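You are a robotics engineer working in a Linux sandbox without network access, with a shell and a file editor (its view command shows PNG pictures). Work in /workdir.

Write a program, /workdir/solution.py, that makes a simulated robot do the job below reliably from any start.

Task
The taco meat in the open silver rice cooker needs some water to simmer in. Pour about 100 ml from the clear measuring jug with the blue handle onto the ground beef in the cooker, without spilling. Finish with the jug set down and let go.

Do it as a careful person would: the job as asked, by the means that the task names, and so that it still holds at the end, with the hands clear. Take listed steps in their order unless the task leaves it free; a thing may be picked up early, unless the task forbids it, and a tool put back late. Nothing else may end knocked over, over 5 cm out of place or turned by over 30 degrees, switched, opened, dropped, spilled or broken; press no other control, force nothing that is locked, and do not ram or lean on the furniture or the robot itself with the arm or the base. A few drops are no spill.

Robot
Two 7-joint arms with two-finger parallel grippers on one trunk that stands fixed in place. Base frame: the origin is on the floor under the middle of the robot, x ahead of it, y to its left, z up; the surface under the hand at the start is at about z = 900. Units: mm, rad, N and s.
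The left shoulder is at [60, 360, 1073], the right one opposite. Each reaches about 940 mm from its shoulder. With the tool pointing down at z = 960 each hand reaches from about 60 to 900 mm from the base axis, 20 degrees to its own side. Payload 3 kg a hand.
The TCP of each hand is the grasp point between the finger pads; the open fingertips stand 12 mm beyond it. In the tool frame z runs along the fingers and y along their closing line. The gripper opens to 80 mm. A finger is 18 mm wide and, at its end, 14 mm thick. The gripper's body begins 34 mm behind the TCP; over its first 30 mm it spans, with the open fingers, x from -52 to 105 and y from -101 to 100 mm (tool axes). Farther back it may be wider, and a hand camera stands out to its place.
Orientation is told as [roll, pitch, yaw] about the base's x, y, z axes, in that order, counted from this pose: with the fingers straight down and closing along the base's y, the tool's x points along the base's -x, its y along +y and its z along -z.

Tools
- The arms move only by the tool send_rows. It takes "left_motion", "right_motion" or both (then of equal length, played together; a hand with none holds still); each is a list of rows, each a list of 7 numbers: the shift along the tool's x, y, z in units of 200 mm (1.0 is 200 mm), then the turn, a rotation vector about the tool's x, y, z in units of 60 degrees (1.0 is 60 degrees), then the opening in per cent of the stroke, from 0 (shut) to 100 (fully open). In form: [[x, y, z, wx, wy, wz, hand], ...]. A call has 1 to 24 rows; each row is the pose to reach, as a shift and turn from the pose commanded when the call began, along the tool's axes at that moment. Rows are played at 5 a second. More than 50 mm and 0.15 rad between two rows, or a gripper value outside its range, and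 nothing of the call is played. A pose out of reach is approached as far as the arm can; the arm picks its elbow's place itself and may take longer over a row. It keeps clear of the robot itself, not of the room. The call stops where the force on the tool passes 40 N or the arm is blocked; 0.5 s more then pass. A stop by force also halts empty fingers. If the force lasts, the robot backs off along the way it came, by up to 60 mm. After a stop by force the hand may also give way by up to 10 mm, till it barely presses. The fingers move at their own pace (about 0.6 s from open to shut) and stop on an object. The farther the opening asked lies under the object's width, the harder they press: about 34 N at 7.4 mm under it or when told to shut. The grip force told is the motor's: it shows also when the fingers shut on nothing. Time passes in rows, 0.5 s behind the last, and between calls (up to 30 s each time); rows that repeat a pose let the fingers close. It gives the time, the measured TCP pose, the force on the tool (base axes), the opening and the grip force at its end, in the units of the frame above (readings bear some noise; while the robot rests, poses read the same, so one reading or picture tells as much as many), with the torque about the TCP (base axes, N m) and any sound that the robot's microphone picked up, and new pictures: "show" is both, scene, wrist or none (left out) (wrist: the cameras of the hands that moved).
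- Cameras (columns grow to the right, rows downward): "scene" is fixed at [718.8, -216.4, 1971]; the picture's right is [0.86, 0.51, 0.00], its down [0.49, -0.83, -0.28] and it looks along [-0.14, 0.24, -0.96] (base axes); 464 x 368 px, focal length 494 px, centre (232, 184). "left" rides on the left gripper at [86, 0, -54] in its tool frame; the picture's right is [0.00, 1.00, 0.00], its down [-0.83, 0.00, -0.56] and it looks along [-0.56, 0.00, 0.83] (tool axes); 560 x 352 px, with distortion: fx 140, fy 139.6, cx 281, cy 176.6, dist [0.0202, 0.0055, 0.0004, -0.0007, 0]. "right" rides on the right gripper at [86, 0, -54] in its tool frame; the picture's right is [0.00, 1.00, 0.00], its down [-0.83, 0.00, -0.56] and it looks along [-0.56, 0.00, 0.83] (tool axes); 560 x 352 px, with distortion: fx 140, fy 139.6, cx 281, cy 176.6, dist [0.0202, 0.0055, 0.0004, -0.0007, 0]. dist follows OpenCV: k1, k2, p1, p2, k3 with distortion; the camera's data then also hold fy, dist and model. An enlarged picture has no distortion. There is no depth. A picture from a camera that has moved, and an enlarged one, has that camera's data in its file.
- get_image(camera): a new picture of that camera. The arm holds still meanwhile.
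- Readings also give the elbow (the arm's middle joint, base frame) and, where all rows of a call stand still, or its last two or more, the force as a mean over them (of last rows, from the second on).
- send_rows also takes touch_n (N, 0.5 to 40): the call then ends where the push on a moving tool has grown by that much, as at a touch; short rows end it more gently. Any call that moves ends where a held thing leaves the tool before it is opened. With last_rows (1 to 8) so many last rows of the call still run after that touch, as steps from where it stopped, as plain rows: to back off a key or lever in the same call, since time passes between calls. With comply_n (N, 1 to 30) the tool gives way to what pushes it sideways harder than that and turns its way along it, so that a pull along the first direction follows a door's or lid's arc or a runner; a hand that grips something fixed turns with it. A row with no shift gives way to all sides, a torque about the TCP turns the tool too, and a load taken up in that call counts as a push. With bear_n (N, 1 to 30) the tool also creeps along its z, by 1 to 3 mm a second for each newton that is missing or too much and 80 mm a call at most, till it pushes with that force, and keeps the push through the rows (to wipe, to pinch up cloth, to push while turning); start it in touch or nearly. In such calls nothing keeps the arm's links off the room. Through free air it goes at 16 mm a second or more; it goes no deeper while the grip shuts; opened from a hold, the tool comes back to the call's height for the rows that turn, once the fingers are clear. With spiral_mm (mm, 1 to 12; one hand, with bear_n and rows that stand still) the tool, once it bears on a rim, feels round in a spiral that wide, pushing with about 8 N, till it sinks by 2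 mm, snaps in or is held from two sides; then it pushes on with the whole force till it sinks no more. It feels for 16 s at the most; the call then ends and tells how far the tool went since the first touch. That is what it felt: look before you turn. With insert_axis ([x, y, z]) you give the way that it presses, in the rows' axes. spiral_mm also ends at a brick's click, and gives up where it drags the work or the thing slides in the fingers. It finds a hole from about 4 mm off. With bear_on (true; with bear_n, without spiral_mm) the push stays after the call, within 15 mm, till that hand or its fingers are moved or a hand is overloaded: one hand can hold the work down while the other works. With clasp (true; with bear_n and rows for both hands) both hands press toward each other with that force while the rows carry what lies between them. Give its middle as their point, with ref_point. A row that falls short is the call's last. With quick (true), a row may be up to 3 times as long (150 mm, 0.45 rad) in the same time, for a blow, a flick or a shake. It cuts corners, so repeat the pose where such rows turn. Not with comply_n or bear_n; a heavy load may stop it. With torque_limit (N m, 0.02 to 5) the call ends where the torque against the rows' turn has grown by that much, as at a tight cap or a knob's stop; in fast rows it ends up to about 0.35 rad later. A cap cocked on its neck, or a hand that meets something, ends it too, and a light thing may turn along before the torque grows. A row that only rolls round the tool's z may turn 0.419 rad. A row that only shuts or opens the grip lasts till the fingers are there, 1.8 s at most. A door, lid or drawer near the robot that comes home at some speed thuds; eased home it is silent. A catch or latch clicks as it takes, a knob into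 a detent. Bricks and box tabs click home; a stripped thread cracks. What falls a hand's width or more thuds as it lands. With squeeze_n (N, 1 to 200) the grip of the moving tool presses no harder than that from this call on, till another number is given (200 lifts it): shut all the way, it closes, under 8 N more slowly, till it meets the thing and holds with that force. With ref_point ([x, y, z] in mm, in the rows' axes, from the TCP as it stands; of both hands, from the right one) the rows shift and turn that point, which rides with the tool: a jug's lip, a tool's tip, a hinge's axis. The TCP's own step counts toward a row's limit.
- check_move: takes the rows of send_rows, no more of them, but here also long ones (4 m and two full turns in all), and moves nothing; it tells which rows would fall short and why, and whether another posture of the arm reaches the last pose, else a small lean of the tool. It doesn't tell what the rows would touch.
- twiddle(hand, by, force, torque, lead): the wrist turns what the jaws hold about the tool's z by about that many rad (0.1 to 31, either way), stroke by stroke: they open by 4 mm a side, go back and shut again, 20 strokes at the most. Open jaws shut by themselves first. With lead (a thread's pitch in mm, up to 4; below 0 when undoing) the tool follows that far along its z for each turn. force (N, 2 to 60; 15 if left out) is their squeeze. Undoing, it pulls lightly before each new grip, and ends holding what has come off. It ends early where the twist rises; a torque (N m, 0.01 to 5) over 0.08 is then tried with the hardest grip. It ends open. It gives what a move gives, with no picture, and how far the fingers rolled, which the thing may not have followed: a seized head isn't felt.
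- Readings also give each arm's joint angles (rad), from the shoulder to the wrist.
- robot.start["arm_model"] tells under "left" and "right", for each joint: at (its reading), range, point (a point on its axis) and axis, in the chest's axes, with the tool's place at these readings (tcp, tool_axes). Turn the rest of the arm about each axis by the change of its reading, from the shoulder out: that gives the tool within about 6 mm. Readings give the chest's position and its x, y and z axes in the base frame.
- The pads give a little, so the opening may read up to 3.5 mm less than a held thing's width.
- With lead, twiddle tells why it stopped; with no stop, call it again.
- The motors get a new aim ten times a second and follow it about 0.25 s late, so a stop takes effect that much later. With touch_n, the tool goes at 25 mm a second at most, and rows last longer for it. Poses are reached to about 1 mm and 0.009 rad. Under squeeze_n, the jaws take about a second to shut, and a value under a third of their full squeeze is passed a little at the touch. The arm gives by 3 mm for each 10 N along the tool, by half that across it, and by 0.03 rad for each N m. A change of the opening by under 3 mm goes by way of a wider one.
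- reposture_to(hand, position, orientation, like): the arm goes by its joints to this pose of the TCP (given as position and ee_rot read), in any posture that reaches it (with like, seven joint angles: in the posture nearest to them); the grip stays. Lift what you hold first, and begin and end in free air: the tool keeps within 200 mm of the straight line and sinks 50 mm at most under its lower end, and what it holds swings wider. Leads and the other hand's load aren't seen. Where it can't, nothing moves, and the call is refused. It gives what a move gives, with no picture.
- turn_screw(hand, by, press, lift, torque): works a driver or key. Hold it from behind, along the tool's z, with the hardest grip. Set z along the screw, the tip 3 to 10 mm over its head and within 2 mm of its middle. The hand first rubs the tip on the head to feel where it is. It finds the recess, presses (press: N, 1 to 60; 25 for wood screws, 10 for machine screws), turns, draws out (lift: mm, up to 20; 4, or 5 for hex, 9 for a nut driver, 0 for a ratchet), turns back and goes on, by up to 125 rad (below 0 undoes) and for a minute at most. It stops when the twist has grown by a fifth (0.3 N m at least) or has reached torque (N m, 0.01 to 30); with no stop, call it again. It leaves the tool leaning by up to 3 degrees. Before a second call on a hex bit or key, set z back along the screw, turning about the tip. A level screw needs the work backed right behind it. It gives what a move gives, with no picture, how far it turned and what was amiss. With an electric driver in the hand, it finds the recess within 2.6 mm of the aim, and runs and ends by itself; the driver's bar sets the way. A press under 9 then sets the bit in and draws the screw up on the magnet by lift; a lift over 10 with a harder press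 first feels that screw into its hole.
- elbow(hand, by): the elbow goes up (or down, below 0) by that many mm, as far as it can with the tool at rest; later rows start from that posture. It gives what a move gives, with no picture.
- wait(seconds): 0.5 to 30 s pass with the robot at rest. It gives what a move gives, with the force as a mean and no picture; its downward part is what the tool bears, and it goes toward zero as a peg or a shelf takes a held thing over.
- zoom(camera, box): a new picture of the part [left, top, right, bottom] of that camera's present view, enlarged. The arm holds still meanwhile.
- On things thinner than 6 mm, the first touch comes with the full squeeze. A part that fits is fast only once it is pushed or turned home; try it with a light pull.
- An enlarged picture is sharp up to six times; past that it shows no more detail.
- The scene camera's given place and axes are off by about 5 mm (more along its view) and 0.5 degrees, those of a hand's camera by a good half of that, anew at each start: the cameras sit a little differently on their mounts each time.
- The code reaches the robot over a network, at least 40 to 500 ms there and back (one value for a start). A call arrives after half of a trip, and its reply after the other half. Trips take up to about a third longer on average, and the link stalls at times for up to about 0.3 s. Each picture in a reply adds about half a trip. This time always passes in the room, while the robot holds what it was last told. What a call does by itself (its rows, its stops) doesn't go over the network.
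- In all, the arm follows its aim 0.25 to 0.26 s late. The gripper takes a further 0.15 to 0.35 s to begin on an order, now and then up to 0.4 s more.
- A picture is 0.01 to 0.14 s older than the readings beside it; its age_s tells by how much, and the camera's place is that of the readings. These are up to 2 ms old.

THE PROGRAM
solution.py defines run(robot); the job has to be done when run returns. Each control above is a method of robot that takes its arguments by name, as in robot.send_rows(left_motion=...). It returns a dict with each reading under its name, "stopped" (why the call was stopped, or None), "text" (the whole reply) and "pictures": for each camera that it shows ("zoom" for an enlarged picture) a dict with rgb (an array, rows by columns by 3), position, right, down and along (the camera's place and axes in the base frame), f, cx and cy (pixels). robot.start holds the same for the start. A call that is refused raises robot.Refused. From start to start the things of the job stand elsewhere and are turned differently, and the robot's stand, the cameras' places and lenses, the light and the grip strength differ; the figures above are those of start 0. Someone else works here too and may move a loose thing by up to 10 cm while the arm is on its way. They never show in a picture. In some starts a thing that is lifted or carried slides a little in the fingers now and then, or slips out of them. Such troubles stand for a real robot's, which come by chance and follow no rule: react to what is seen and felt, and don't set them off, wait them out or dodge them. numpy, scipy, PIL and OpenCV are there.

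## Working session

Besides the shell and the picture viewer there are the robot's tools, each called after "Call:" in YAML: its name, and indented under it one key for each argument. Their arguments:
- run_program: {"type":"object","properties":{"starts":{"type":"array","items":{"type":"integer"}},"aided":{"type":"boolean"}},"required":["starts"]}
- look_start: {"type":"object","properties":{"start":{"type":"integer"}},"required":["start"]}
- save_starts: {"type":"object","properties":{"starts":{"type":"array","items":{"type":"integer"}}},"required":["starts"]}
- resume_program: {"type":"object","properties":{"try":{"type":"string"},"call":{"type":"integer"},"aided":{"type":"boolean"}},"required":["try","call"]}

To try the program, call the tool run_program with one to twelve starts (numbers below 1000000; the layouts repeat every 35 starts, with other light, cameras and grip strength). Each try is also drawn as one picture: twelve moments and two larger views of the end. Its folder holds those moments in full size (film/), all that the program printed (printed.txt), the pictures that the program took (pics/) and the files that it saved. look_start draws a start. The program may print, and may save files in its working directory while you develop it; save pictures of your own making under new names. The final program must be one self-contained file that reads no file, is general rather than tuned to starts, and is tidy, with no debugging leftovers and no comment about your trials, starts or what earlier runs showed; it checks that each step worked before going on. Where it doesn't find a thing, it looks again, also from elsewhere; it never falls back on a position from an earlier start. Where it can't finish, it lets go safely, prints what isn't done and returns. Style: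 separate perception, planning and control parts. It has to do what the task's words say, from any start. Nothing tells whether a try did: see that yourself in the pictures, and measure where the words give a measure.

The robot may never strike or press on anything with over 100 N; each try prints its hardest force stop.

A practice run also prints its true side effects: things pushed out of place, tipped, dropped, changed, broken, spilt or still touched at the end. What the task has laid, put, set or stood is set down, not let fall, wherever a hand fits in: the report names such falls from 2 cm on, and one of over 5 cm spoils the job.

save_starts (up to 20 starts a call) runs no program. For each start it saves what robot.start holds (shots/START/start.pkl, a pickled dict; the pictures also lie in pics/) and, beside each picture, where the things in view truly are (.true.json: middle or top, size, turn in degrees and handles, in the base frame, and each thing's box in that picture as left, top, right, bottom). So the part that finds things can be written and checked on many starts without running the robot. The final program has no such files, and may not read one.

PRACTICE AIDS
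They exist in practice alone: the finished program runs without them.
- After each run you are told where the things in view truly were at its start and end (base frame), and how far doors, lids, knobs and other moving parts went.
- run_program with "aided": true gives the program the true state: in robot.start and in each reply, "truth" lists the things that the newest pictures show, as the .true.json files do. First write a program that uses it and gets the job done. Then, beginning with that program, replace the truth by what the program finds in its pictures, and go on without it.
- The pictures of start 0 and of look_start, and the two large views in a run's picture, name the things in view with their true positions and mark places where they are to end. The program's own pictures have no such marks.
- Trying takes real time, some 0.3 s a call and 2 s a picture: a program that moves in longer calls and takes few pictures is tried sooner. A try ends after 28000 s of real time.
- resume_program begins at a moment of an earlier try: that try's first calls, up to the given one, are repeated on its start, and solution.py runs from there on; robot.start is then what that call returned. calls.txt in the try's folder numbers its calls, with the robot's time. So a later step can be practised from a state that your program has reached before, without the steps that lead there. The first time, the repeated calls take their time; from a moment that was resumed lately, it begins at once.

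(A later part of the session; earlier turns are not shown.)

```bash
cd /workdir && ls && cat src/a_head.py && cat src/c_planning.py
```

```text
an1.py
an2.py
an3.py
build.sh
dbg.py
e1.py
ed.py
exp1.py
kin.py
lib0.py
mont.py
pics
rep.py
rep2.py
runs
shots
sol.py
solution.py
src
src_v2
start0
summ.py
t_c.py
t_diag.py
t_map.py
t_plan.py
t_plan2.py
t_start.py
tl.py
v
x_grip.py
x_slope.py
"""Pour about 100 ml from the measuring jug onto the beef in the rice cooker.

The jug and the pot are found in the pictures. If the handle points the wrong way, the jug
is first turned, just clear of the counter. The left hand then takes the handle from the side,
weighs the jug, tips it over the pot until it is lighter by 100 g, and stands it down again.

Units are mm, rad, N and s. A pose is a 4 x 4 matrix in the base frame.
"""
from dataclasses import dataclass, replace
from functools import cached_property

import cv2
import numpy as np
from scipy.spatial.transform import Rotation

# ======================================================================================
# Geometry, and the shapes of the things
# ======================================================================================

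UP = np.array([0.0, 0.0, 1.0])
COUNTER_Z = 900.0

# The jug's frame: origin in the middle of its foot, x toward the handle, z up.
JUG_HEIGHT = 145.0
JUG_RIM_RADIUS = 58.7
JUG_FOOT_RADIUS = 50.5
JUG_HANDLE = np.array([(62, 133), (83, 133), (94.3, 128.3), (99, 117), (97, 58),
                       (94.3, 49.5), (88, 44), (60, 36.4)], float)
JUG_HANDLE_RADIUS = 5.5
JUG_MIDDLE = np.array([25.0, 0.0, 85.0])
JUG_HOLD = np.array([73.0, 0.0, 133.0])    # middle of the handle's straight top bar

POT_RADIUS = 94.0
POT_RIM_Z = COUNTER_Z + 159.0
BEEF_Z = POT_RIM_Z - 35.0
COOKER_RADIUS = 116.0
COOKER_TOP_Z = POT_RIM_Z + 3.0


def deg(angle):
    return np.radians(angle)


def wrap(angle):
    return (angle + np.pi) % (2 * np.pi) - np.pi


def heading(angle):
    return np.array([np.cos(angle), np.sin(angle), 0.0])


def turn(vector):
    """Rotation matrix of a rotation vector."""
    return cv2.Rodrigues(np.asarray(vector, float).reshape(3, 1))[0]


def turn_vector(matrix):
    return Rotation.from_matrix(matrix).as_rotvec()


def make_pose(position, rotation=np.eye(3)):
    pose = np.eye(4)
    pose[:3, :3] = rotation
    pose[:3, 3] = position
    return pose


def apply(pose, points):
    return np.asarray(points) @ pose[:3, :3].T + pose[:3, 3]


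def inverse(pose):
    return make_pose(-pose[:3, :3].T @ pose[:3, 3], pose[:3, :3].T)


def shifted(pose, offset):
    return make_pose(pose[:3, 3] + offset, pose[:3, :3])


def difference(a, b):
    """Distance and angle between two poses."""
    return (np.linalg.norm(b[:3, 3] - a[:3, 3]),
            np.linalg.norm(turn_vector(a[:3, :3].T @ b[:3, :3])))


def standing(xy, yaw):
    """Pose of a jug that stands on the counter."""
    return make_pose([xy[0], xy[1], COUNTER_Z], turn(yaw * UP))


def yaw_of(pose):
    return np.arctan2(pose[1, 0], pose[0, 0])


def lean_of(pose):
    return np.arccos(np.clip(pose[2, 2], -1, 1))


def ring(radius, z, angles):
    return np.c_[radius * np.cos(angles), radius * np.sin(angles), np.full(len(angles), z)]


# ======================================================================================
# Planning
# ======================================================================================

POUR_BEARING = deg(13)     # of the fingers: the jug is then on the left arm's side, away from the open lid
FINGERS_RISE = deg(3)
GRIP_DIP = deg(6)
GRIP_SKEW = deg(14)
CARRY_TILT = deg(30)       # near the tilt at which the jug hangs, so it hardly levers the fingers open
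PLANNED_TILT = deg(74)
CARRY_HEIGHT = COOKER_TOP_Z + 30 - COUNTER_Z
LIFT_HEIGHTS = np.linspace(3, 15, 6)
TURN_HEIGHT = 10.0         # a jug that is only turned stays just clear of the counter
PAD_AHEAD = 3.3            # from the TCP to the middle of the finger pads
STANDOFF = 60.0            # the hand comes to the handle, and leaves it, along its fingers
ABOVE_Z = COUNTER_Z + 310  # height at which the hand comes and goes
JOINT_MARGIN = 0.12
CLEARANCE = 8.0


def tool_rotation(z_axis, x_axis):
    return np.c_[x_axis, np.cross(z_axis, x_axis), z_axis]


def side_grip():
    """Hand pose in the jug's frame, for pouring: one finger through the handle, one above it."""
    side = np.array([0, np.cos(GRIP_DIP), np.sin(GRIP_DIP)])
    out = heading(0)
    cos, sin = np.cos(GRIP_SKEW), np.sin(GRIP_SKEW)
    return backed_off(make_pose(JUG_HOLD, tool_rotation(-cos * side - sin * out, cos * out - sin * side)), PAD_AHEAD)


def top_grip(camera_side):
    """Hand pose in the jug's frame, for turning: from above on the handle's top bar."""
    return make_pose(JUG_HOLD, tool_rotation(-UP, camera_side * heading(0)))


def lookout(side, x):
    """A hand pose out of the other arm's way, from which the camera overlooks the counter."""
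    sign = 1 if side == "left" else -1
    ahead, pitch = heading(-sign * deg(15)), deg(65)
    return make_pose([x, sign * 325, COUNTER_Z + 520],
                     tool_rotation(np.cos(pitch) * ahead - np.sin(pitch) * UP,
                                   -np.sin(pitch) * ahead - np.cos(pitch) * UP))


def line(start, end, count):
    """count poses on the straight way from start (left out) to end."""
    swing = turn_vector(start[:3, :3].T @ end[:3, :3])
    return [make_pose(start[:3, 3] + (end[:3, 3] - start[:3, 3]) * k, start[:3, :3] @ turn(swing * k))
            for k in np.arange(1, count + 1) / count]


def backed_off(hand, distance):
    return shifted(hand, -distance * hand[:3, 2])


def approach(jug, grip):
    """Hand poses above the jug, just short of the handle, and on it."""
    grasp = jug @ grip
    near = backed_off(grasp, STANDOFF)
    return shifted(near, (ABOVE_Z - near[2, 3]) * UP), near, grasp


def level_hold(grip, bearing, tilt):
    """Rotation of a jug tipped about the fingers, which point along a bearing and never downward.

    The handle can't run off the fingertips then.
    """
    x, y, z = grip[2, :3]
    share = (np.cos(tilt) - z * np.sin(FINGERS_RISE)) / (np.hypot(x, y) * np.cos(FINGERS_RISE))
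    roll = np.arctan2(x, y) + np.arccos(np.clip(share, -1, 1))
    fingers = np.cos(FINGERS_RISE) * heading(bearing) + np.sin(FINGERS_RISE) * UP
    return tool_rotation(fingers, heading(bearing + np.pi / 2)) @ turn([0, 0, roll]) @ grip[:3, :3].T


def hovering(grasp, grip, rotation, height):
    """Hand pose straight above a grasp, for a jug with that rotation and its lowest edge at that height."""
    offset = rotation @ grip[:3, 3]
    z = COUNTER_Z + height + JUG_FOOT_RADIUS * np.sin(lean_of(rotation)) + offset[2]
    return make_pose([*grasp[:2, 3], z], rotation @ grip[:3, :3])


def carrying(grasp, grip, height):
    """Hand pose that holds the jug at the carrying tilt above the place where it was taken."""
    return hovering(grasp, grip, level_hold(grip, np.arctan2(grasp[1, 2], grasp[0, 2]), CARRY_TILT), height)


def swinging(grasp, grip, heights):
    """Hand poses from the grasp's rotation to the carrying tilt, with the jug's edge at these heights."""
    hands = [grasp] + line(grasp, carrying(grasp, grip, 0), len(heights) - 1)
    return [hovering(grasp, grip, hand[:3, :3] @ grip[:3, :3].T, height) for hand, height in zip(hands, heights)]


def pouring(pot, grip, tilt):
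    """Hand pose at a tilt: the jug's lip over the pot's middle, as low as the cooker's edge allows."""
    short = 22.0
    slope = np.clip(deg(94) - tilt, 0, deg(85))
    rise = min((COOKER_RADIUS - short) * np.tan(slope), JUG_HEIGHT * np.sin(slope))
    rotation = level_hold(grip, POUR_BEARING, tilt)
    toward = heading(np.arctan2(rotation[1, 2], rotation[0, 2]))
    lip = np.r_[pot[:2], COOKER_TOP_Z + 18 + rise] - short * toward
    rim_middle = lip - JUG_RIM_RADIUS * (np.cos(tilt) * toward - np.sin(tilt) * UP)
    return make_pose(rim_middle - JUG_HEIGHT * rotation[:, 2], rotation) @ grip


def held_volume(tilt):
    """Millilitres that the jug keeps at a tilt."""
    z = np.arange(3.5, JUG_HEIGHT)
    radius = np.interp(z, [0, JUG_HEIGHT], [JUG_FOOT_RADIUS - 2, JUG_RIM_RADIUS - 1])
    edge = np.clip((-67 + (JUG_HEIGHT - z) / np.tan(tilt)) / radius, -1, 1)
    return (radius ** 2 * (np.arccos(-edge) + edge * np.sqrt(1 - edge ** 2))).sum() / 1000


def tilt_holding(volume):
    tilts = deg(np.arange(90, 20, -0.5))
    return np.interp(volume, [held_volume(tilt) for tilt in tilts], tilts)


def turning(jug, place, swing, count):
    """Poses of an upright jug on its way to a place while it turns by swing."""
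    return [standing(jug[:2, 3] + (place - jug[:2, 3]) * k, yaw_of(jug) + swing * k)
            for k in np.arange(1, count + 1) / count]


def landing(hand, jug, most_turn):
    """Hand poses that bring a held jug's lowest edge down to the counter and right it about that edge.

    The hand turns along by most_turn at the most: a jug that leans farther hangs loose in the fingers.
    """
    foot = apply(jug, ring(JUG_FOOT_RADIUS, 0, deg(np.arange(0, 360, 5))))
    edge = foot[foot[:, 2].argmin()]
    landed = np.r_[edge[:2], COUNTER_Z + 6]
    axis = np.cross(jug[:3, 2], UP)
    axis /= max(np.linalg.norm(axis), 1e-9)
    lean = lean_of(jug)
    return [make_pose(landed + turn(k * lean * axis) @ (hand[:3, 3] - edge),
                      turn(k * min(lean, most_turn) * axis) @ hand[:3, :3])
            for k in np.linspace(0, 1, 2 + int(lean / deg(8)))]


class Kinematics:
    """One arm's joints; all methods work on a batch of postures at once."""

    HAND_BALLS = np.array([(0, y, -68, 40) for y in (-65, -22, 22, 65)]
                          + [(84, 0, -60, 27), (0, 0, -10, 22), (0, 0, -130, 52)], float)
    STRAIGHT_ELBOW = 0.5

    def __init__(self, start, side):
        model = start["arm_model"][side]
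        chest = make_pose(start["chest position"], np.array(start["chest axes"]).T)
        self.rest = np.array(model["at"], float)
        self.low, self.high = np.array(model["range"], float).T
        self.points = apply(chest, model["point"])
        self.axes = np.array(model["axis"]) @ chest[:3, :3].T
        self.axes /= np.linalg.norm(self.axes, axis=1, keepdims=True)
        self.tool = chest @ make_pose(model["tcp"], np.array(model["tool_axes"]).T)

    def forward(self, joints):
        """Tool poses, and the joints' points and axes."""
        chain = np.tile(np.eye(4), (len(joints), 1, 1))
        points, axes = [], []
        for point, axis, angle in zip(self.points, self.axes, (joints - self.rest).T):
            points.append(chain[:, :3, :3] @ point + chain[:, :3, 3])
            axes.append(chain[:, :3, :3] @ axis)
            link = np.tile(np.eye(4), (len(joints), 1, 1))
            link[:, :3, :3] = Rotation.from_rotvec(angle[:, None] * axis).as_matrix()
            link[:, :3, 3] = point - link[:, :3, :3] @ point
            chain = chain @ link
        return chain @ self.tool, np.stack(points, 1), np.stack(axes, 1)

    def reach(self, goals, joints, rounds):
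        """Postures for the goal poses, by the least change from joints, and which got there."""
        for _ in range(rounds):
            tool, points, axes = self.forward(joints)
            swing = Rotation.from_matrix(goals[:, :3, :3] @ tool[:, :3, :3].transpose(0, 2, 1))
            error = np.c_[(goals[:, :3, 3] - tool[:, :3, 3]) / 300, swing.as_rotvec()]
            slopes = np.concatenate([np.cross(axes, tool[:, None, :3, 3] - points) / 300, axes], 2)
            normal = slopes.transpose(0, 2, 1) @ slopes + 1e-3 * np.eye(6)
            change = (slopes @ np.linalg.solve(normal, error[..., None]))[..., 0]
            change /= np.maximum(1, np.abs(change).max(1, keepdims=True) / 0.3)
            joints = np.clip(joints + change, self.low, self.high)
        return joints, np.linalg.norm(error, axis=1) < 0.01

    def upright(self, goal):
        """The posture for a goal pose with the elbow above the shoulder, not swung out."""
        return self.reach(goal[None], self.rest[None] * [0, 1, 0, 1, 0, 1, 0], 25)[0][0]

    def margin(self, joints):
        limits = np.minimum(joints - self.low, self.high - joints).min(1)
        return np.minimum(limits, joints[:, 3] - self.STRAIGHT_ELBOW)

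    def balls(self, joints):
        """Centres and radii of balls that cover the arm."""
        tool, points, axes = self.forward(joints)
        shoulder, elbow, wrist, last = points[:, 1], points[:, 3], points[:, 5], points[:, 6]
        links = [(shoulder, 155), (elbow + 55 * axes[:, 3], 68), (elbow - 55 * axes[:, 3], 68),
                 ((2 * elbow + wrist) / 3, 70), ((elbow + 2 * wrist) / 3, 75),
                 (wrist + 55 * axes[:, 5], 72), (wrist - 55 * axes[:, 5], 72), (last, 70)]
        hand = self.HAND_BALLS[:, :3] @ tool[:, :3, :3].transpose(0, 2, 1) + tool[:, None, :3, 3]
        return (np.concatenate([np.stack([centre for centre, _ in links], 1), hand], 1),
                np.r_[[radius for _, radius in links], self.HAND_BALLS[:, 3]])


@dataclass
class Plan:
    grip: np.ndarray            # hand pose in the jug's frame
    path: list                  # hand poses; the first is above the jug
    place: np.ndarray = None    # for a turn: where the jug is to stand
    swing: float = 0.0          # for a turn: by how much
    cost: float = 0.0
    joints: np.ndarray = None   # posture at the first pose


class Planner:
    """Chooses grips and postures for one arm while the other one stands still."""

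    def __init__(self, kinematics, joints, other_balls, pot, jug):
        self.kinematics = kinematics
        self.joints = joints
        self.other_centres, self.other_radii = other_balls
        self.pot = pot
        self.jug = jug

    def clearance(self, joints, floor):
        """Least distance to the floor level, the cooker, the other arm and the work area's bounds."""
        centres, radii = self.kinematics.balls(joints)
        x, y, z = np.moveaxis(centres, 2, 0)
        beside = np.hypot(x - self.pot[0], y - self.pot[1]) - COOKER_RADIUS
        cooker = np.hypot(np.maximum(beside, 0), np.maximum(z - COOKER_TOP_Z, 0))
        other = np.linalg.norm(centres[:, :, None] - self.other_centres, axis=3) - self.other_radii
        right_bound = min(-525, self.jug[1, 3] - 220)
        gaps = np.minimum.reduce([z - floor, cooker, other.min(2) - 25, y - right_bound,
                                  self.pot[0] + 90 - x]) - radii
        trunk = x - 50 - radii
        return np.minimum(gaps[:, 1:].min(1), trunk[:, 5:].min(1))

    def ranked(self, plans):
        """The plans that the arm can follow with room to spare, each in its best posture, best first."""
        seeds = [self.kinematics.rest + [-0.3 * swivel, 0, swivel, 0.5, 0, 0, roll]
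                 for swivel in (-0.5, 0, 0.5, 1.0) for roll in (-2.8, -1.4, 0, 1.2)]
        paths = np.repeat([plan.path for plan in plans], len(seeds), axis=0)
        first, reached = self.kinematics.reach(paths[:, 0], np.tile(seeds, (len(plans), 1)), 25)
        alive = np.flatnonzero(reached)
        spare = np.full(len(paths), 3.0)

        def keep(joints, floor, reached=True):
            spare[alive] = np.minimum.reduce([spare[alive], self.kinematics.margin(joints) / JOINT_MARGIN,
                                              self.clearance(joints, floor) / CLEARANCE])
            return (spare[alive] >= 1) & reached

        joints = first[alive]
        for k in range(paths.shape[1]):
            if len(alive):
                joints, reached = self.kinematics.reach(paths[alive, k], joints, 3)
                fine = keep(joints, COUNTER_Z, reached)
                alive, joints = alive[fine], joints[fine]
        for k in np.linspace(0.3, 0.9, 5):
            if len(alive):
                alive = alive[keep(self.joints + (first[alive] - self.joints) * k, COUNTER_Z + JUG_HEIGHT)]

        travel = np.abs(first - self.joints)[:, :6].sum(1)
        cost = np.repeat([plan.cost for plan in plans], len(seeds)) - spare + 0.2 * travel
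        best = {}
        for k in alive[np.argsort(cost[alive])]:
            best.setdefault(k // len(seeds), first[k])
        return [replace(plans[index], joints=joints) for index, joints in best.items()]

    def pour_plan(self, jug):
        grip = side_grip()
        above, near, grasp = approach(jug, grip)
        lifted = swinging(grasp, grip, LIFT_HEIGHTS)
        raised = carrying(grasp, grip, CARRY_HEIGHT)
        tipping = [pouring(self.pot, grip, tilt) for tilt in np.linspace(CARRY_TILT, PLANNED_TILT, 7)]
        return Plan(grip, [above] + line(above, near, 4) + line(near, grasp, 2) + lifted
                    + line(lifted[-1], raised, 4) + line(raised, tipping[0], 12) + tipping)

    def pours(self):
        """Ways to take the jug as it stands and pour from it."""
        return self.ranked([self.pour_plan(self.jug)])

    def pouring_stands(self):
        """Poses between the robot and the cooker from which this arm could take the jug and pour.

        Those come first in the choice that still do when the jug ends a little nearer or turned.
        """
        farthest = min(self.pot[0] - COOKER_RADIUS - 140, 560)
        grid = [(x, y, yaw) for x in (farthest, farthest - 40) for y in (-30, 20, 70, 120)
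                for yaw in range(105, 211, 15)]
        plans = [replace(self.pour_plan(standing((x - 15, y), deg(yaw))), place=(x, y, yaw)) for x, y, yaw in grid]
        able = {plan.place for plan in self.ranked(plans)}
        safe = {(x, y, yaw) for x, y, yaw in able if {(x, y, yaw - 15), (x, y, yaw + 15)} <= able}
        return [standing((x, y), deg(yaw)) for x, y, yaw in sorted(safe or able)]

    def turn_plan(self, grip, place, swing, cost):
        above, near, grasp = approach(self.jug, grip)
        moving = [shifted(pose @ grip, TURN_HEIGHT * UP) for pose in turning(self.jug, place, swing, 20)]
        leaving = line(moving[-1], shifted(moving[-1], above[:3, 3] - grasp[:3, 3]), 3)
        return Plan(grip, [above] + line(above, grasp, 3) + moving + leaving, place, swing, cost)

    def turns(self, stands):
        """Ways to bring the jug to one of the stands, or else part of the way."""
        for share in (1.0, 0.5):
            plans = []
            for stand in stands:
                shift = stand[:2, 3] - self.jug[:2, 3]
                short_way = wrap(yaw_of(stand) - yaw_of(self.jug))
                for swing in (short_way, short_way - np.sign(short_way) * 2 * np.pi):
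                    cost = 0.3 * abs(swing) + np.linalg.norm(shift) / 300
                    plans += [self.turn_plan(top_grip(camera_side), self.jug[:2, 3] + share * shift,
                                             share * swing, cost)
                              for camera_side in (-1, 1) if abs(swing) < deg(230)]
            plans = self.ranked(plans) if plans else []
            if plans:
                return plans
        return []
```

```bash
cd /workdir && cat src/d_control.py && cat src/z_trace.py && cat build.sh ed.py
```

```text
# ======================================================================================
# Control
# ======================================================================================

TARGET_ML = 100.0
NEWTON_PER_ML = 0.00981
EMPTY_JUG_N = 1.55
STEEPEST_TILT = deg(88)
APPROACH_OPENING = 48      # per cent
LOOKOUT_XS = (420, 340, 500, 420)
TOOL_DOWN = np.diag([-1.0, 1.0, -1.0])


class Setback(Exception):
    """A step went wrong; it can be tried again from the lookouts."""


class Failure(Exception):
    """The job can't be finished."""


class Arm:
    """One arm: its readings, and moves that raise Setback unless they arrive."""

    def __init__(self, robot, side):
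        self.robot = robot
        self.side = side
        self.kinematics = Kinematics(robot.start, side)
        self.read(robot.start)
        self.aim = self.pose
        self.opening = 100

    def read(self, reply):
        rotation = Rotation.from_euler("xyz", reply[f"{self.side}_ee_rot"]).as_matrix() @ TOOL_DOWN
        self.pose = make_pose(reply[f"{self.side}_position"], rotation)
        self.joints = np.array(reply[f"{self.side}_joint angles"], float)
        self.gap = reply[f"{self.side}_finger_gap"]
        trace("force", self, reply[f"{self.side}_gripper_force"])

    def confirm(self, reply, goal):
        self.read(reply)
        distance, angle = difference(self.pose, goal)
        arrived = not reply["stopped"] and distance < 7 and angle < 0.06
        self.aim = goal if arrived else self.pose
        if not arrived:
            raise Setback(f"the {self.side} arm: {reply['stopped'] or 'a move fell short'}")

    def play(self, poses, **options):
        for first in range(0, len(poses), 24):
            batch = poses[first:first + 24]
            steps = [inverse(self.aim) @ pose for pose in batch]
            rows = [np.r_[step[:3, 3] / 200, turn_vector(step[:3, :3]) / deg(60), self.opening].tolist()
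                    for step in steps]
            self.confirm(self.robot.send_rows(**{f"{self.side}_motion": rows}, **options), batch[-1])

    def move(self, goals, step=35.0, swing=0.1, **options):
        """Go straight from goal to goal, by at most step and swing a row."""
        poses = []
        for start, end in zip([self.aim] + goals, goals):
            distance, angle = difference(start, end)
            poses += line(start, end, int(max(distance / step, angle / swing)) + 1)
        self.play(poses, **options)

    def reposture(self, goal, joints):
        angles = Rotation.from_matrix(goal[:3, :3] @ TOOL_DOWN).as_euler("xyz")
        self.confirm(self.robot.reposture_to(hand=self.side, position=goal[:3, 3].tolist(),
                                             orientation=angles.tolist(), like=joints.tolist()), goal)

    def go_to_lookout(self, x=LOOKOUT_XS[0]):
        goal = lookout(self.side, x)
        if difference(self.aim, goal)[0] > 5:
            self.reposture(goal, self.kinematics.upright(goal))

    def set_opening(self, opening):
        self.opening = opening
        self.play([self.aim] * 3)

    def load(self, seconds):
        """Mean downward force on the resting tool."""
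        reply = self.robot.wait(seconds=seconds)
        self.read(reply)
        return -reply[f"{self.side}_mean force"][2]

    def balls(self):
        centres, radii = self.kinematics.balls(self.joints[None])
        return centres[0], radii


class Cameras:
    """Takes pictures; remembers each camera's last full view, to aim enlargements by."""

    def __init__(self, robot):
        self.robot = robot
        self.last = {}

    def look(self, camera):
        self.last[camera] = View(camera, self.robot.get_image(camera=camera)["pictures"][camera])
        return self.last[camera]

    def look_all(self):
        return [self.look(camera) for camera in ("scene", "left", "right")]

    def close_ups(self, cameras, point, radius):
        """Enlarged views of a ball, from cameras that have not moved since their last full view."""
        boxes = {camera: self.last[camera].box_round(point, radius) for camera in cameras}
        return [View(camera, self.robot.zoom(camera=camera, box=box)["pictures"]["zoom"])
                for camera, box in boxes.items() if box]


class Job:
    def __init__(self, robot):
        self.robot = robot
        self.left, self.right = Arm(robot, "left"), Arm(robot, "right")
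        self.cameras = Cameras(robot)
        self.pot = None             # middle of the pot's rim
        self.jug = None             # where the jug stands, or is to be stood down
        self.worker = None          # the arm that is away from its lookout
        self.planned_grip = None    # hand pose in the jug's frame, while the fingers are at the handle
        self.grip = None            # the same as last seen, while the jug is held
        self.full_weight = None
        self.poured = 0.0
        self.pour_done = False

    def other(self, arm):
        return self.right if arm is self.left else self.left

    # ---- Looking ----

    def survey(self):
        """Find the pot and the jug, from other lookouts if need be."""
        for x in LOOKOUT_XS:
            self.left.go_to_lookout(x)
            self.right.go_to_lookout(x)
            views = self.cameras.look_all()
            pot, jug = find_pot(views), find_jug(views)
            if pot is not None and jug:
                self.pot, self.jug = pot, jug.pose
                return
        raise Failure("the pot was not found" if pot is None else "the jug was not found standing")

    def jug_views(self, arm, pose):
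        watchers = [self.other(arm).side, "scene"]
        return [self.cameras.look(arm.side)] + self.cameras.close_ups(watchers, apply(pose, JUG_MIDDLE), 140)

    def check_jug(self, arm):
        """Measure the standing jug again from close by."""
        fit = fit_jug(self.jug_views(arm, self.jug), self.jug)
        distance, angle = difference(fit.pose, self.jug)
        trace("check_jug", fit, distance, angle)
        if fit.rim < 0.6 or not fit.good or distance > 15 or angle > deg(10):
            raise Setback("the jug is not where it was seen")
        self.jug = fit.pose

    def check_pot(self):
        pot = fit_pot(self.cameras.close_ups(["right", "scene"], self.pot, 140), self.pot)
        if pot is None:
            pot = find_pot([self.cameras.look("right"), self.cameras.look("scene")])
        if pot is None:
            raise Setback("the pot is not to be seen")
        trace("pot", pot)
        self.pot = pot

    def see_grip(self):
        """Measure how the jug lies in the hand. Tells whether it was seen."""
        arm = self.worker
        expected = arm.pose @ inverse(self.grip)
        views = self.jug_views(arm, expected)
        best = fit_jug(views, expected, upright=False)
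        if best.rim < 0.7 or not best.good:
            guesses = [make_pose(arm.pose[:3, 3], expected[:3, :3] @ turn(deg([roll, pitch, yaw])))
                       @ make_pose(-self.grip[:3, 3])
                       for roll in (-12, 0, 12) for pitch in (-30, -15, 0, 15) for yaw in (-15, 0, 15)]
            rough = max((fit_jug(views, guess, False, (16, 12, 8)) for guess in guesses),
                        key=lambda fit: fit.score)
            best = max(best, fit_jug(views, rough.pose, upright=False), key=lambda fit: fit.score)
        seen = best.rim > 0.5 and best.good
        if seen:
            self.grip = inverse(best.pose) @ arm.pose
        trace("see_grip", best, self.planned_grip, self.grip, arm)
        return seen

    def check_grip(self, most_slide=11.0, most_turn=deg(20)):
        """The handle must still lie between the pads; it has least room along the fingers."""
        if self.worker.gap < 6:
            raise Setback("the jug has left the fingers")
        if not self.see_grip():
            raise Setback("the held jug is not to be seen")
        slide = self.grip[:3, 3] - self.planned_grip[:3, 3]
        distance, angle = difference(self.grip, self.planned_grip)
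        if abs(slide[1]) > most_slide or distance > 25 or angle > most_turn:
            raise Setback("the jug has slid in the fingers")

    # ---- Taking the jug and putting it back ----

    def planner(self, arm):
        return Planner(arm.kinematics, arm.joints, self.other(arm).balls(), self.pot, self.jug)

    def go_above(self, arm, plans):
        """Bring the hand above the jug for the first of the plans that the robot accepts."""
        for plan in plans[:6]:
            try:
                self.worker = arm
                arm.reposture(plan.path[0], plan.joints)
                return plan
            except self.robot.Refused as refusal:
                self.worker = None
                print(f"Refused: {refusal}")
        raise Failure("no way to the jug was accepted")

    def take(self, arm, grip):
        """From above the jug: go to its handle and shut the fingers on it."""
        self.check_jug(arm)
        arm.opening = APPROACH_OPENING
        arm.move([approach(self.jug, grip)[1]], step=10, touch_n=8)
        self.check_jug(arm)
        arm.aim = arm.pose
        self.planned_grip = grip
        arm.move(list(approach(self.jug, grip)[1:]), step=10, touch_n=6)
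        self.grip = grip
        arm.set_opening(0)
        trace("shut", arm)
        if not 8 < arm.gap < 22:
            raise Setback("the fingers missed the handle")

    def stand_down(self):
        """Lower the held jug till the counter bears it."""
        arm = self.worker
        self.see_grip()
        hand_tilt = lean_of(arm.pose @ inverse(self.planned_grip))
        poses = landing(arm.pose, arm.pose @ inverse(self.grip), hand_tilt + deg(12))
        if arm.pose[2, 3] > poses[0][2, 3] + 20:
            arm.move([shifted(poses[0], 15 * UP)], step=15)
        arm.move(poses, step=4, swing=0.03)
        for _ in range(30):
            load = arm.load(1.0)
            trace("feel", load, arm)
            if load < 0:
                return
            arm.move([shifted(arm.aim, -1.2 * UP)])
        raise Setback("the counter was not felt under the jug")

    def carry_back(self):
        """Bring a lifted jug back over the place where it stood, and nearly right it there."""
        arm = self.worker
        grasp = self.jug @ self.planned_grip
        if arm.aim[2, 3] < grasp[2, 3] + 40:
            return

        def swing_to(tilt, height, **pace):
            arm.move([swung(grasp @ inverse(self.grip), tilt, height) @ self.grip], **pace)

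        if np.linalg.norm(arm.aim[:2, 3] - grasp[:2, 3]) > 50:
            self.tip_back()
            swing_to(CARRY_TILT, CARRY_HEIGHT + 10, step=15, swing=0.05)
        self.see_grip()
        swing_to(CARRY_TILT, 30, step=15, swing=0.05)
        self.see_grip()
        if self.tilt() < CARRY_TILT + deg(8):
            swing_to(deg(8), 10, step=6, swing=0.04)

    def let_go(self):
        """Open the fingers and draw them back off the handle."""
        arm = self.worker
        arm.set_opening(APPROACH_OPENING)
        self.grip = None
        at_handle = arm.aim
        try:
            arm.move([backed_off(at_handle, STANDOFF)], step=12)
        except Setback:
            if difference(arm.pose, at_handle)[0] < STANDOFF / 2:
                raise
        self.planned_grip = None

    def leave(self):
        """Stand a held jug down, let go, and take the working arm back to its lookout."""
        arm = self.worker
        if arm is None:
            return
        if self.grip is not None:
            self.carry_back()
            if arm.load(1.5) > 0.8 or arm.gap > 6:
                self.stand_down()
        if self.planned_grip is not None:
            self.let_go()
        if arm.aim[2, 3] < ABOVE_Z - 30:
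            arm.move([shifted(arm.aim, (ABOVE_Z - arm.aim[2, 3]) * UP)])
        arm.go_to_lookout()
        self.worker = None

    def turn_jug(self):
        """Turn and shift the jug so that the left hand can take it from the side."""
        stands = self.planner(self.left).pouring_stands()
        arms = (self.left, self.right) if self.jug[1, 3] > -40 else (self.right, self.left)
        for arm in arms:
            plans = self.planner(arm).turns(stands)
            if plans:
                break
        else:
            raise Failure("neither arm can turn the jug to where it could be poured from")
        plan = self.go_above(arm, plans)
        trace("turn", arm, plan)
        self.take(arm, plan.grip)
        arm.move([shifted(arm.aim, TURN_HEIGHT * UP)], step=3)
        arm.move([shifted(pose @ plan.grip, TURN_HEIGHT * UP)
                  for pose in turning(self.jug, plan.place, plan.swing, 12)], step=15, swing=0.08)
        self.jug = standing(plan.place, yaw_of(self.jug) + plan.swing)

    # ---- Pouring ----

    def tilt(self):
        return lean_of(self.worker.aim @ inverse(self.grip))

    def tip_to(self, tilt, swing=0.03):
        count = int(abs(tilt - self.tilt()) / swing) + 1
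        tilts = np.linspace(self.tilt(), tilt, count + 1)[1:]
        self.worker.move([pouring(self.pot, angle) @ self.grip for angle in tilts], step=15, swing=0.1)

    def tip_back(self):
        if self.tilt() > CARRY_TILT + deg(3):
            self.tip_to(CARRY_TILT, swing=0.06)

    def weigh(self, seconds):
        """Millilitres gone from the jug; ends early if that is plainly more than the target."""
        loads = []
        for _ in range(int(seconds / 3)):
            loads.append(self.left.load(3))
            latest = (self.full_weight - loads[-1]) / NEWTON_PER_ML
            if self.left.gap < 6:
                raise Setback("the jug has left the fingers")
            if latest > TARGET_ML + 40 and self.tilt() > CARRY_TILT + deg(3):
                return latest
        trace("weigh", (self.full_weight - np.array(loads)) / NEWTON_PER_ML)
        return (self.full_weight - np.mean(loads)) / NEWTON_PER_ML

    def pour_in_steps(self, volume):
        """Tip the jug step by step, each smaller, till the target has run out.

        volume is the first guess at what the jug held when full; the weights correct it.
        """
        for step in range(12):
            goal = min(TARGET_ML + 3, (self.poured + TARGET_ML) / 2 + 10)
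            tilt = tilt_holding(volume - goal)
            if tilt > STEEPEST_TILT:
                raise Failure("the jug holds too little water")
            self.tip_to(tilt)
            self.check_grip()
            trace("tilt", np.degrees(tilt), np.degrees(self.tilt()), goal, volume)
            if self.weigh(6) > TARGET_ML + 20:
                break
            self.poured = max(0.0, self.weigh(15))
            latest = self.poured + held_volume(self.tilt())
            volume = latest if step == 0 or self.poured < 40 else 0.35 * volume + 0.65 * latest
            if volume - held_volume(self.tilt()) > TARGET_ML - 4:
                break
        return volume

    def pour(self, plans):
        arm = self.left
        plan = self.go_above(arm, plans)
        trace("pour", arm, plan)
        self.take(arm, plan.grip)
        arm.move([pose @ plan.grip for pose in lifting(self.jug)], step=6, swing=0.04)
        self.check_grip(most_slide=7, most_turn=deg(11))
        self.check_pot()
        arm.move([swung(arm.aim @ inverse(self.grip), CARRY_TILT, CARRY_HEIGHT) @ self.grip], step=15, swing=0.05)
        self.check_grip()
        arm.move([pouring(self.pot, CARRY_TILT) @ self.grip], step=15, swing=0.05)
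        if self.full_weight is None:
            arm.load(1.0)
            self.full_weight = arm.load(30)
        else:
            self.poured = self.weigh(24)
        trace("full", self.full_weight)
        volume = (self.full_weight - EMPTY_JUG_N) / NEWTON_PER_ML
        for _ in range(4):
            if self.poured > TARGET_ML - 10:
                self.pour_done = True
                return
            self.check_pot()
            self.check_grip()
            volume = self.pour_in_steps(volume)
            self.tip_back()
            self.poured = self.weigh(27)
            trace("poured", self.poured)
        raise Setback("too little water has run out")

    # ---- The whole job ----

    def do(self):
        for _ in range(12):
            try:
                self.leave()
                self.survey()
                trace("survey", self.jug, self.pot)
                if self.pour_done:
                    return
                plans = self.planner(self.left).pours()
                if plans:
                    self.pour(plans)
                else:
                    self.turn_jug()
            except Setback as setback:
                print(f"Setback: {setback}")
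                trace("SETBACK", setback)
        raise Failure("too many setbacks")


def run(robot):
    job = Job(robot)
    trace("start", job)
    try:
        job.do()
        print(f"Done: about {job.poured:.0f} ml poured by weight; the jug stands on the counter.")
    except (Failure, robot.Refused) as failure:
        print(f"Not done: {failure}. About {job.poured:.0f} ml poured.")
        try:
            job.leave()
        except (Setback, robot.Refused) as setback:
            print(f"The jug could not be put back properly: {setback}")


_J = {}
def _p(*a):
    with open('trace.txt', 'a') as f: print(*a, file=f)
def _d(p):
    e = Rotation.from_matrix(p[:3, :3]).as_euler('ZYX', degrees=True)
    return f'h{np.round(apply(p,[99,0,88]),1)} ypr{np.round(e,1)}'
def _truth():
    rep = _J.get('rep')
    for t in (rep or []):
        if t['name'] == 'measuring jug':
            return f" TRUE h{t['handles'][0]} yaw {t['yaw']} tilt {t['tilt']} z {t['foot_top_z']}"
    return ''
def trace(tag, *args):
    np.set_printoptions(precision=2, suppress=True, linewidth=250)
    if tag == 'start':
        job = args[0]; robot = job.robot; _J.clear(); open('trace.txt', 'w').close()
        class Spy:
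            Refused = robot.Refused; start = robot.start
            def __getattr__(self, name):
                f = getattr(robot, name)
                def g(**kw):
                    rep = f(**kw); _J['t'] = rep.get('t') or _J.get('t'); _J['n'] = _J.get('n', 0) + 1
                    if rep.get('truth') and any(t['name'] == 'measuring jug' for t in rep['truth']): _J['rep'] = rep['truth']
                    if rep['stopped']: _p('   STOP', _J['n'], rep['stopped'])
                    if 'sound' in rep.get('text', '') or 'thud' in rep.get('text', ''): _p('   TEXT', name, ' | '.join(l for l in rep['text'].splitlines() if not l.startswith(('left_', 'right_', 'chest', 't:', 'truth')))[:200])
                    return rep
                return g
        job.robot = job.left.robot = job.right.robot = job.cameras.robot = Spy()
        return
    if tag == 'force':
        args[0].force = args[1]; return
    out = []
    if tag == 'see_grip':
        fit, pg, g, arm = args
        rel = pg @ inverse(g)
        args = (fit, 'G', g[:3, 3], 'inhand ypr', Rotation.from_matrix(rel[:3, :3]).as_euler('ZYX', degrees=True), 'gap', arm.gap)
    for a in args:
        if isinstance(a, JugFit): out.append(f'{_d(a.pose)} rim {a.rim:.2f} hd {a.handle:.2f}')
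        elif isinstance(a, Arm): out.append(f'{a.side} p{a.pose[:3,3]} q{a.joints} gap {a.gap}/{a.force:.0f}N')
        elif isinstance(a, Plan): out.append(f'plan q{a.joints} place {a.place} swing {np.degrees(a.swing):.0f} cam {a.grip[0,0]:.0f}')
        elif isinstance(a, np.ndarray) and a.shape == (4, 4): out.append(_d(a))
        elif isinstance(a, float): out.append(f'{a:.2f}')
        else: out.append(str(a))
    _p(f"#{_J.get('n')} t{_J.get('t')} {tag}", *out, _truth() if tag in ('see_grip', 'check_jug', 'survey') else '')
cat src/a_head.py src/b_perception.py src/c_planning.py src/d_control.py src/z_trace.py > sol.py
cp sol.py solution.py
def sub(f,*pairs):
    s=open(f).read()
    for a,b in pairs:
        assert s.count(a)==1,(f,a,s.count(a))
        s=s.replace(a,b)
    open(f,'w').write(s)
```

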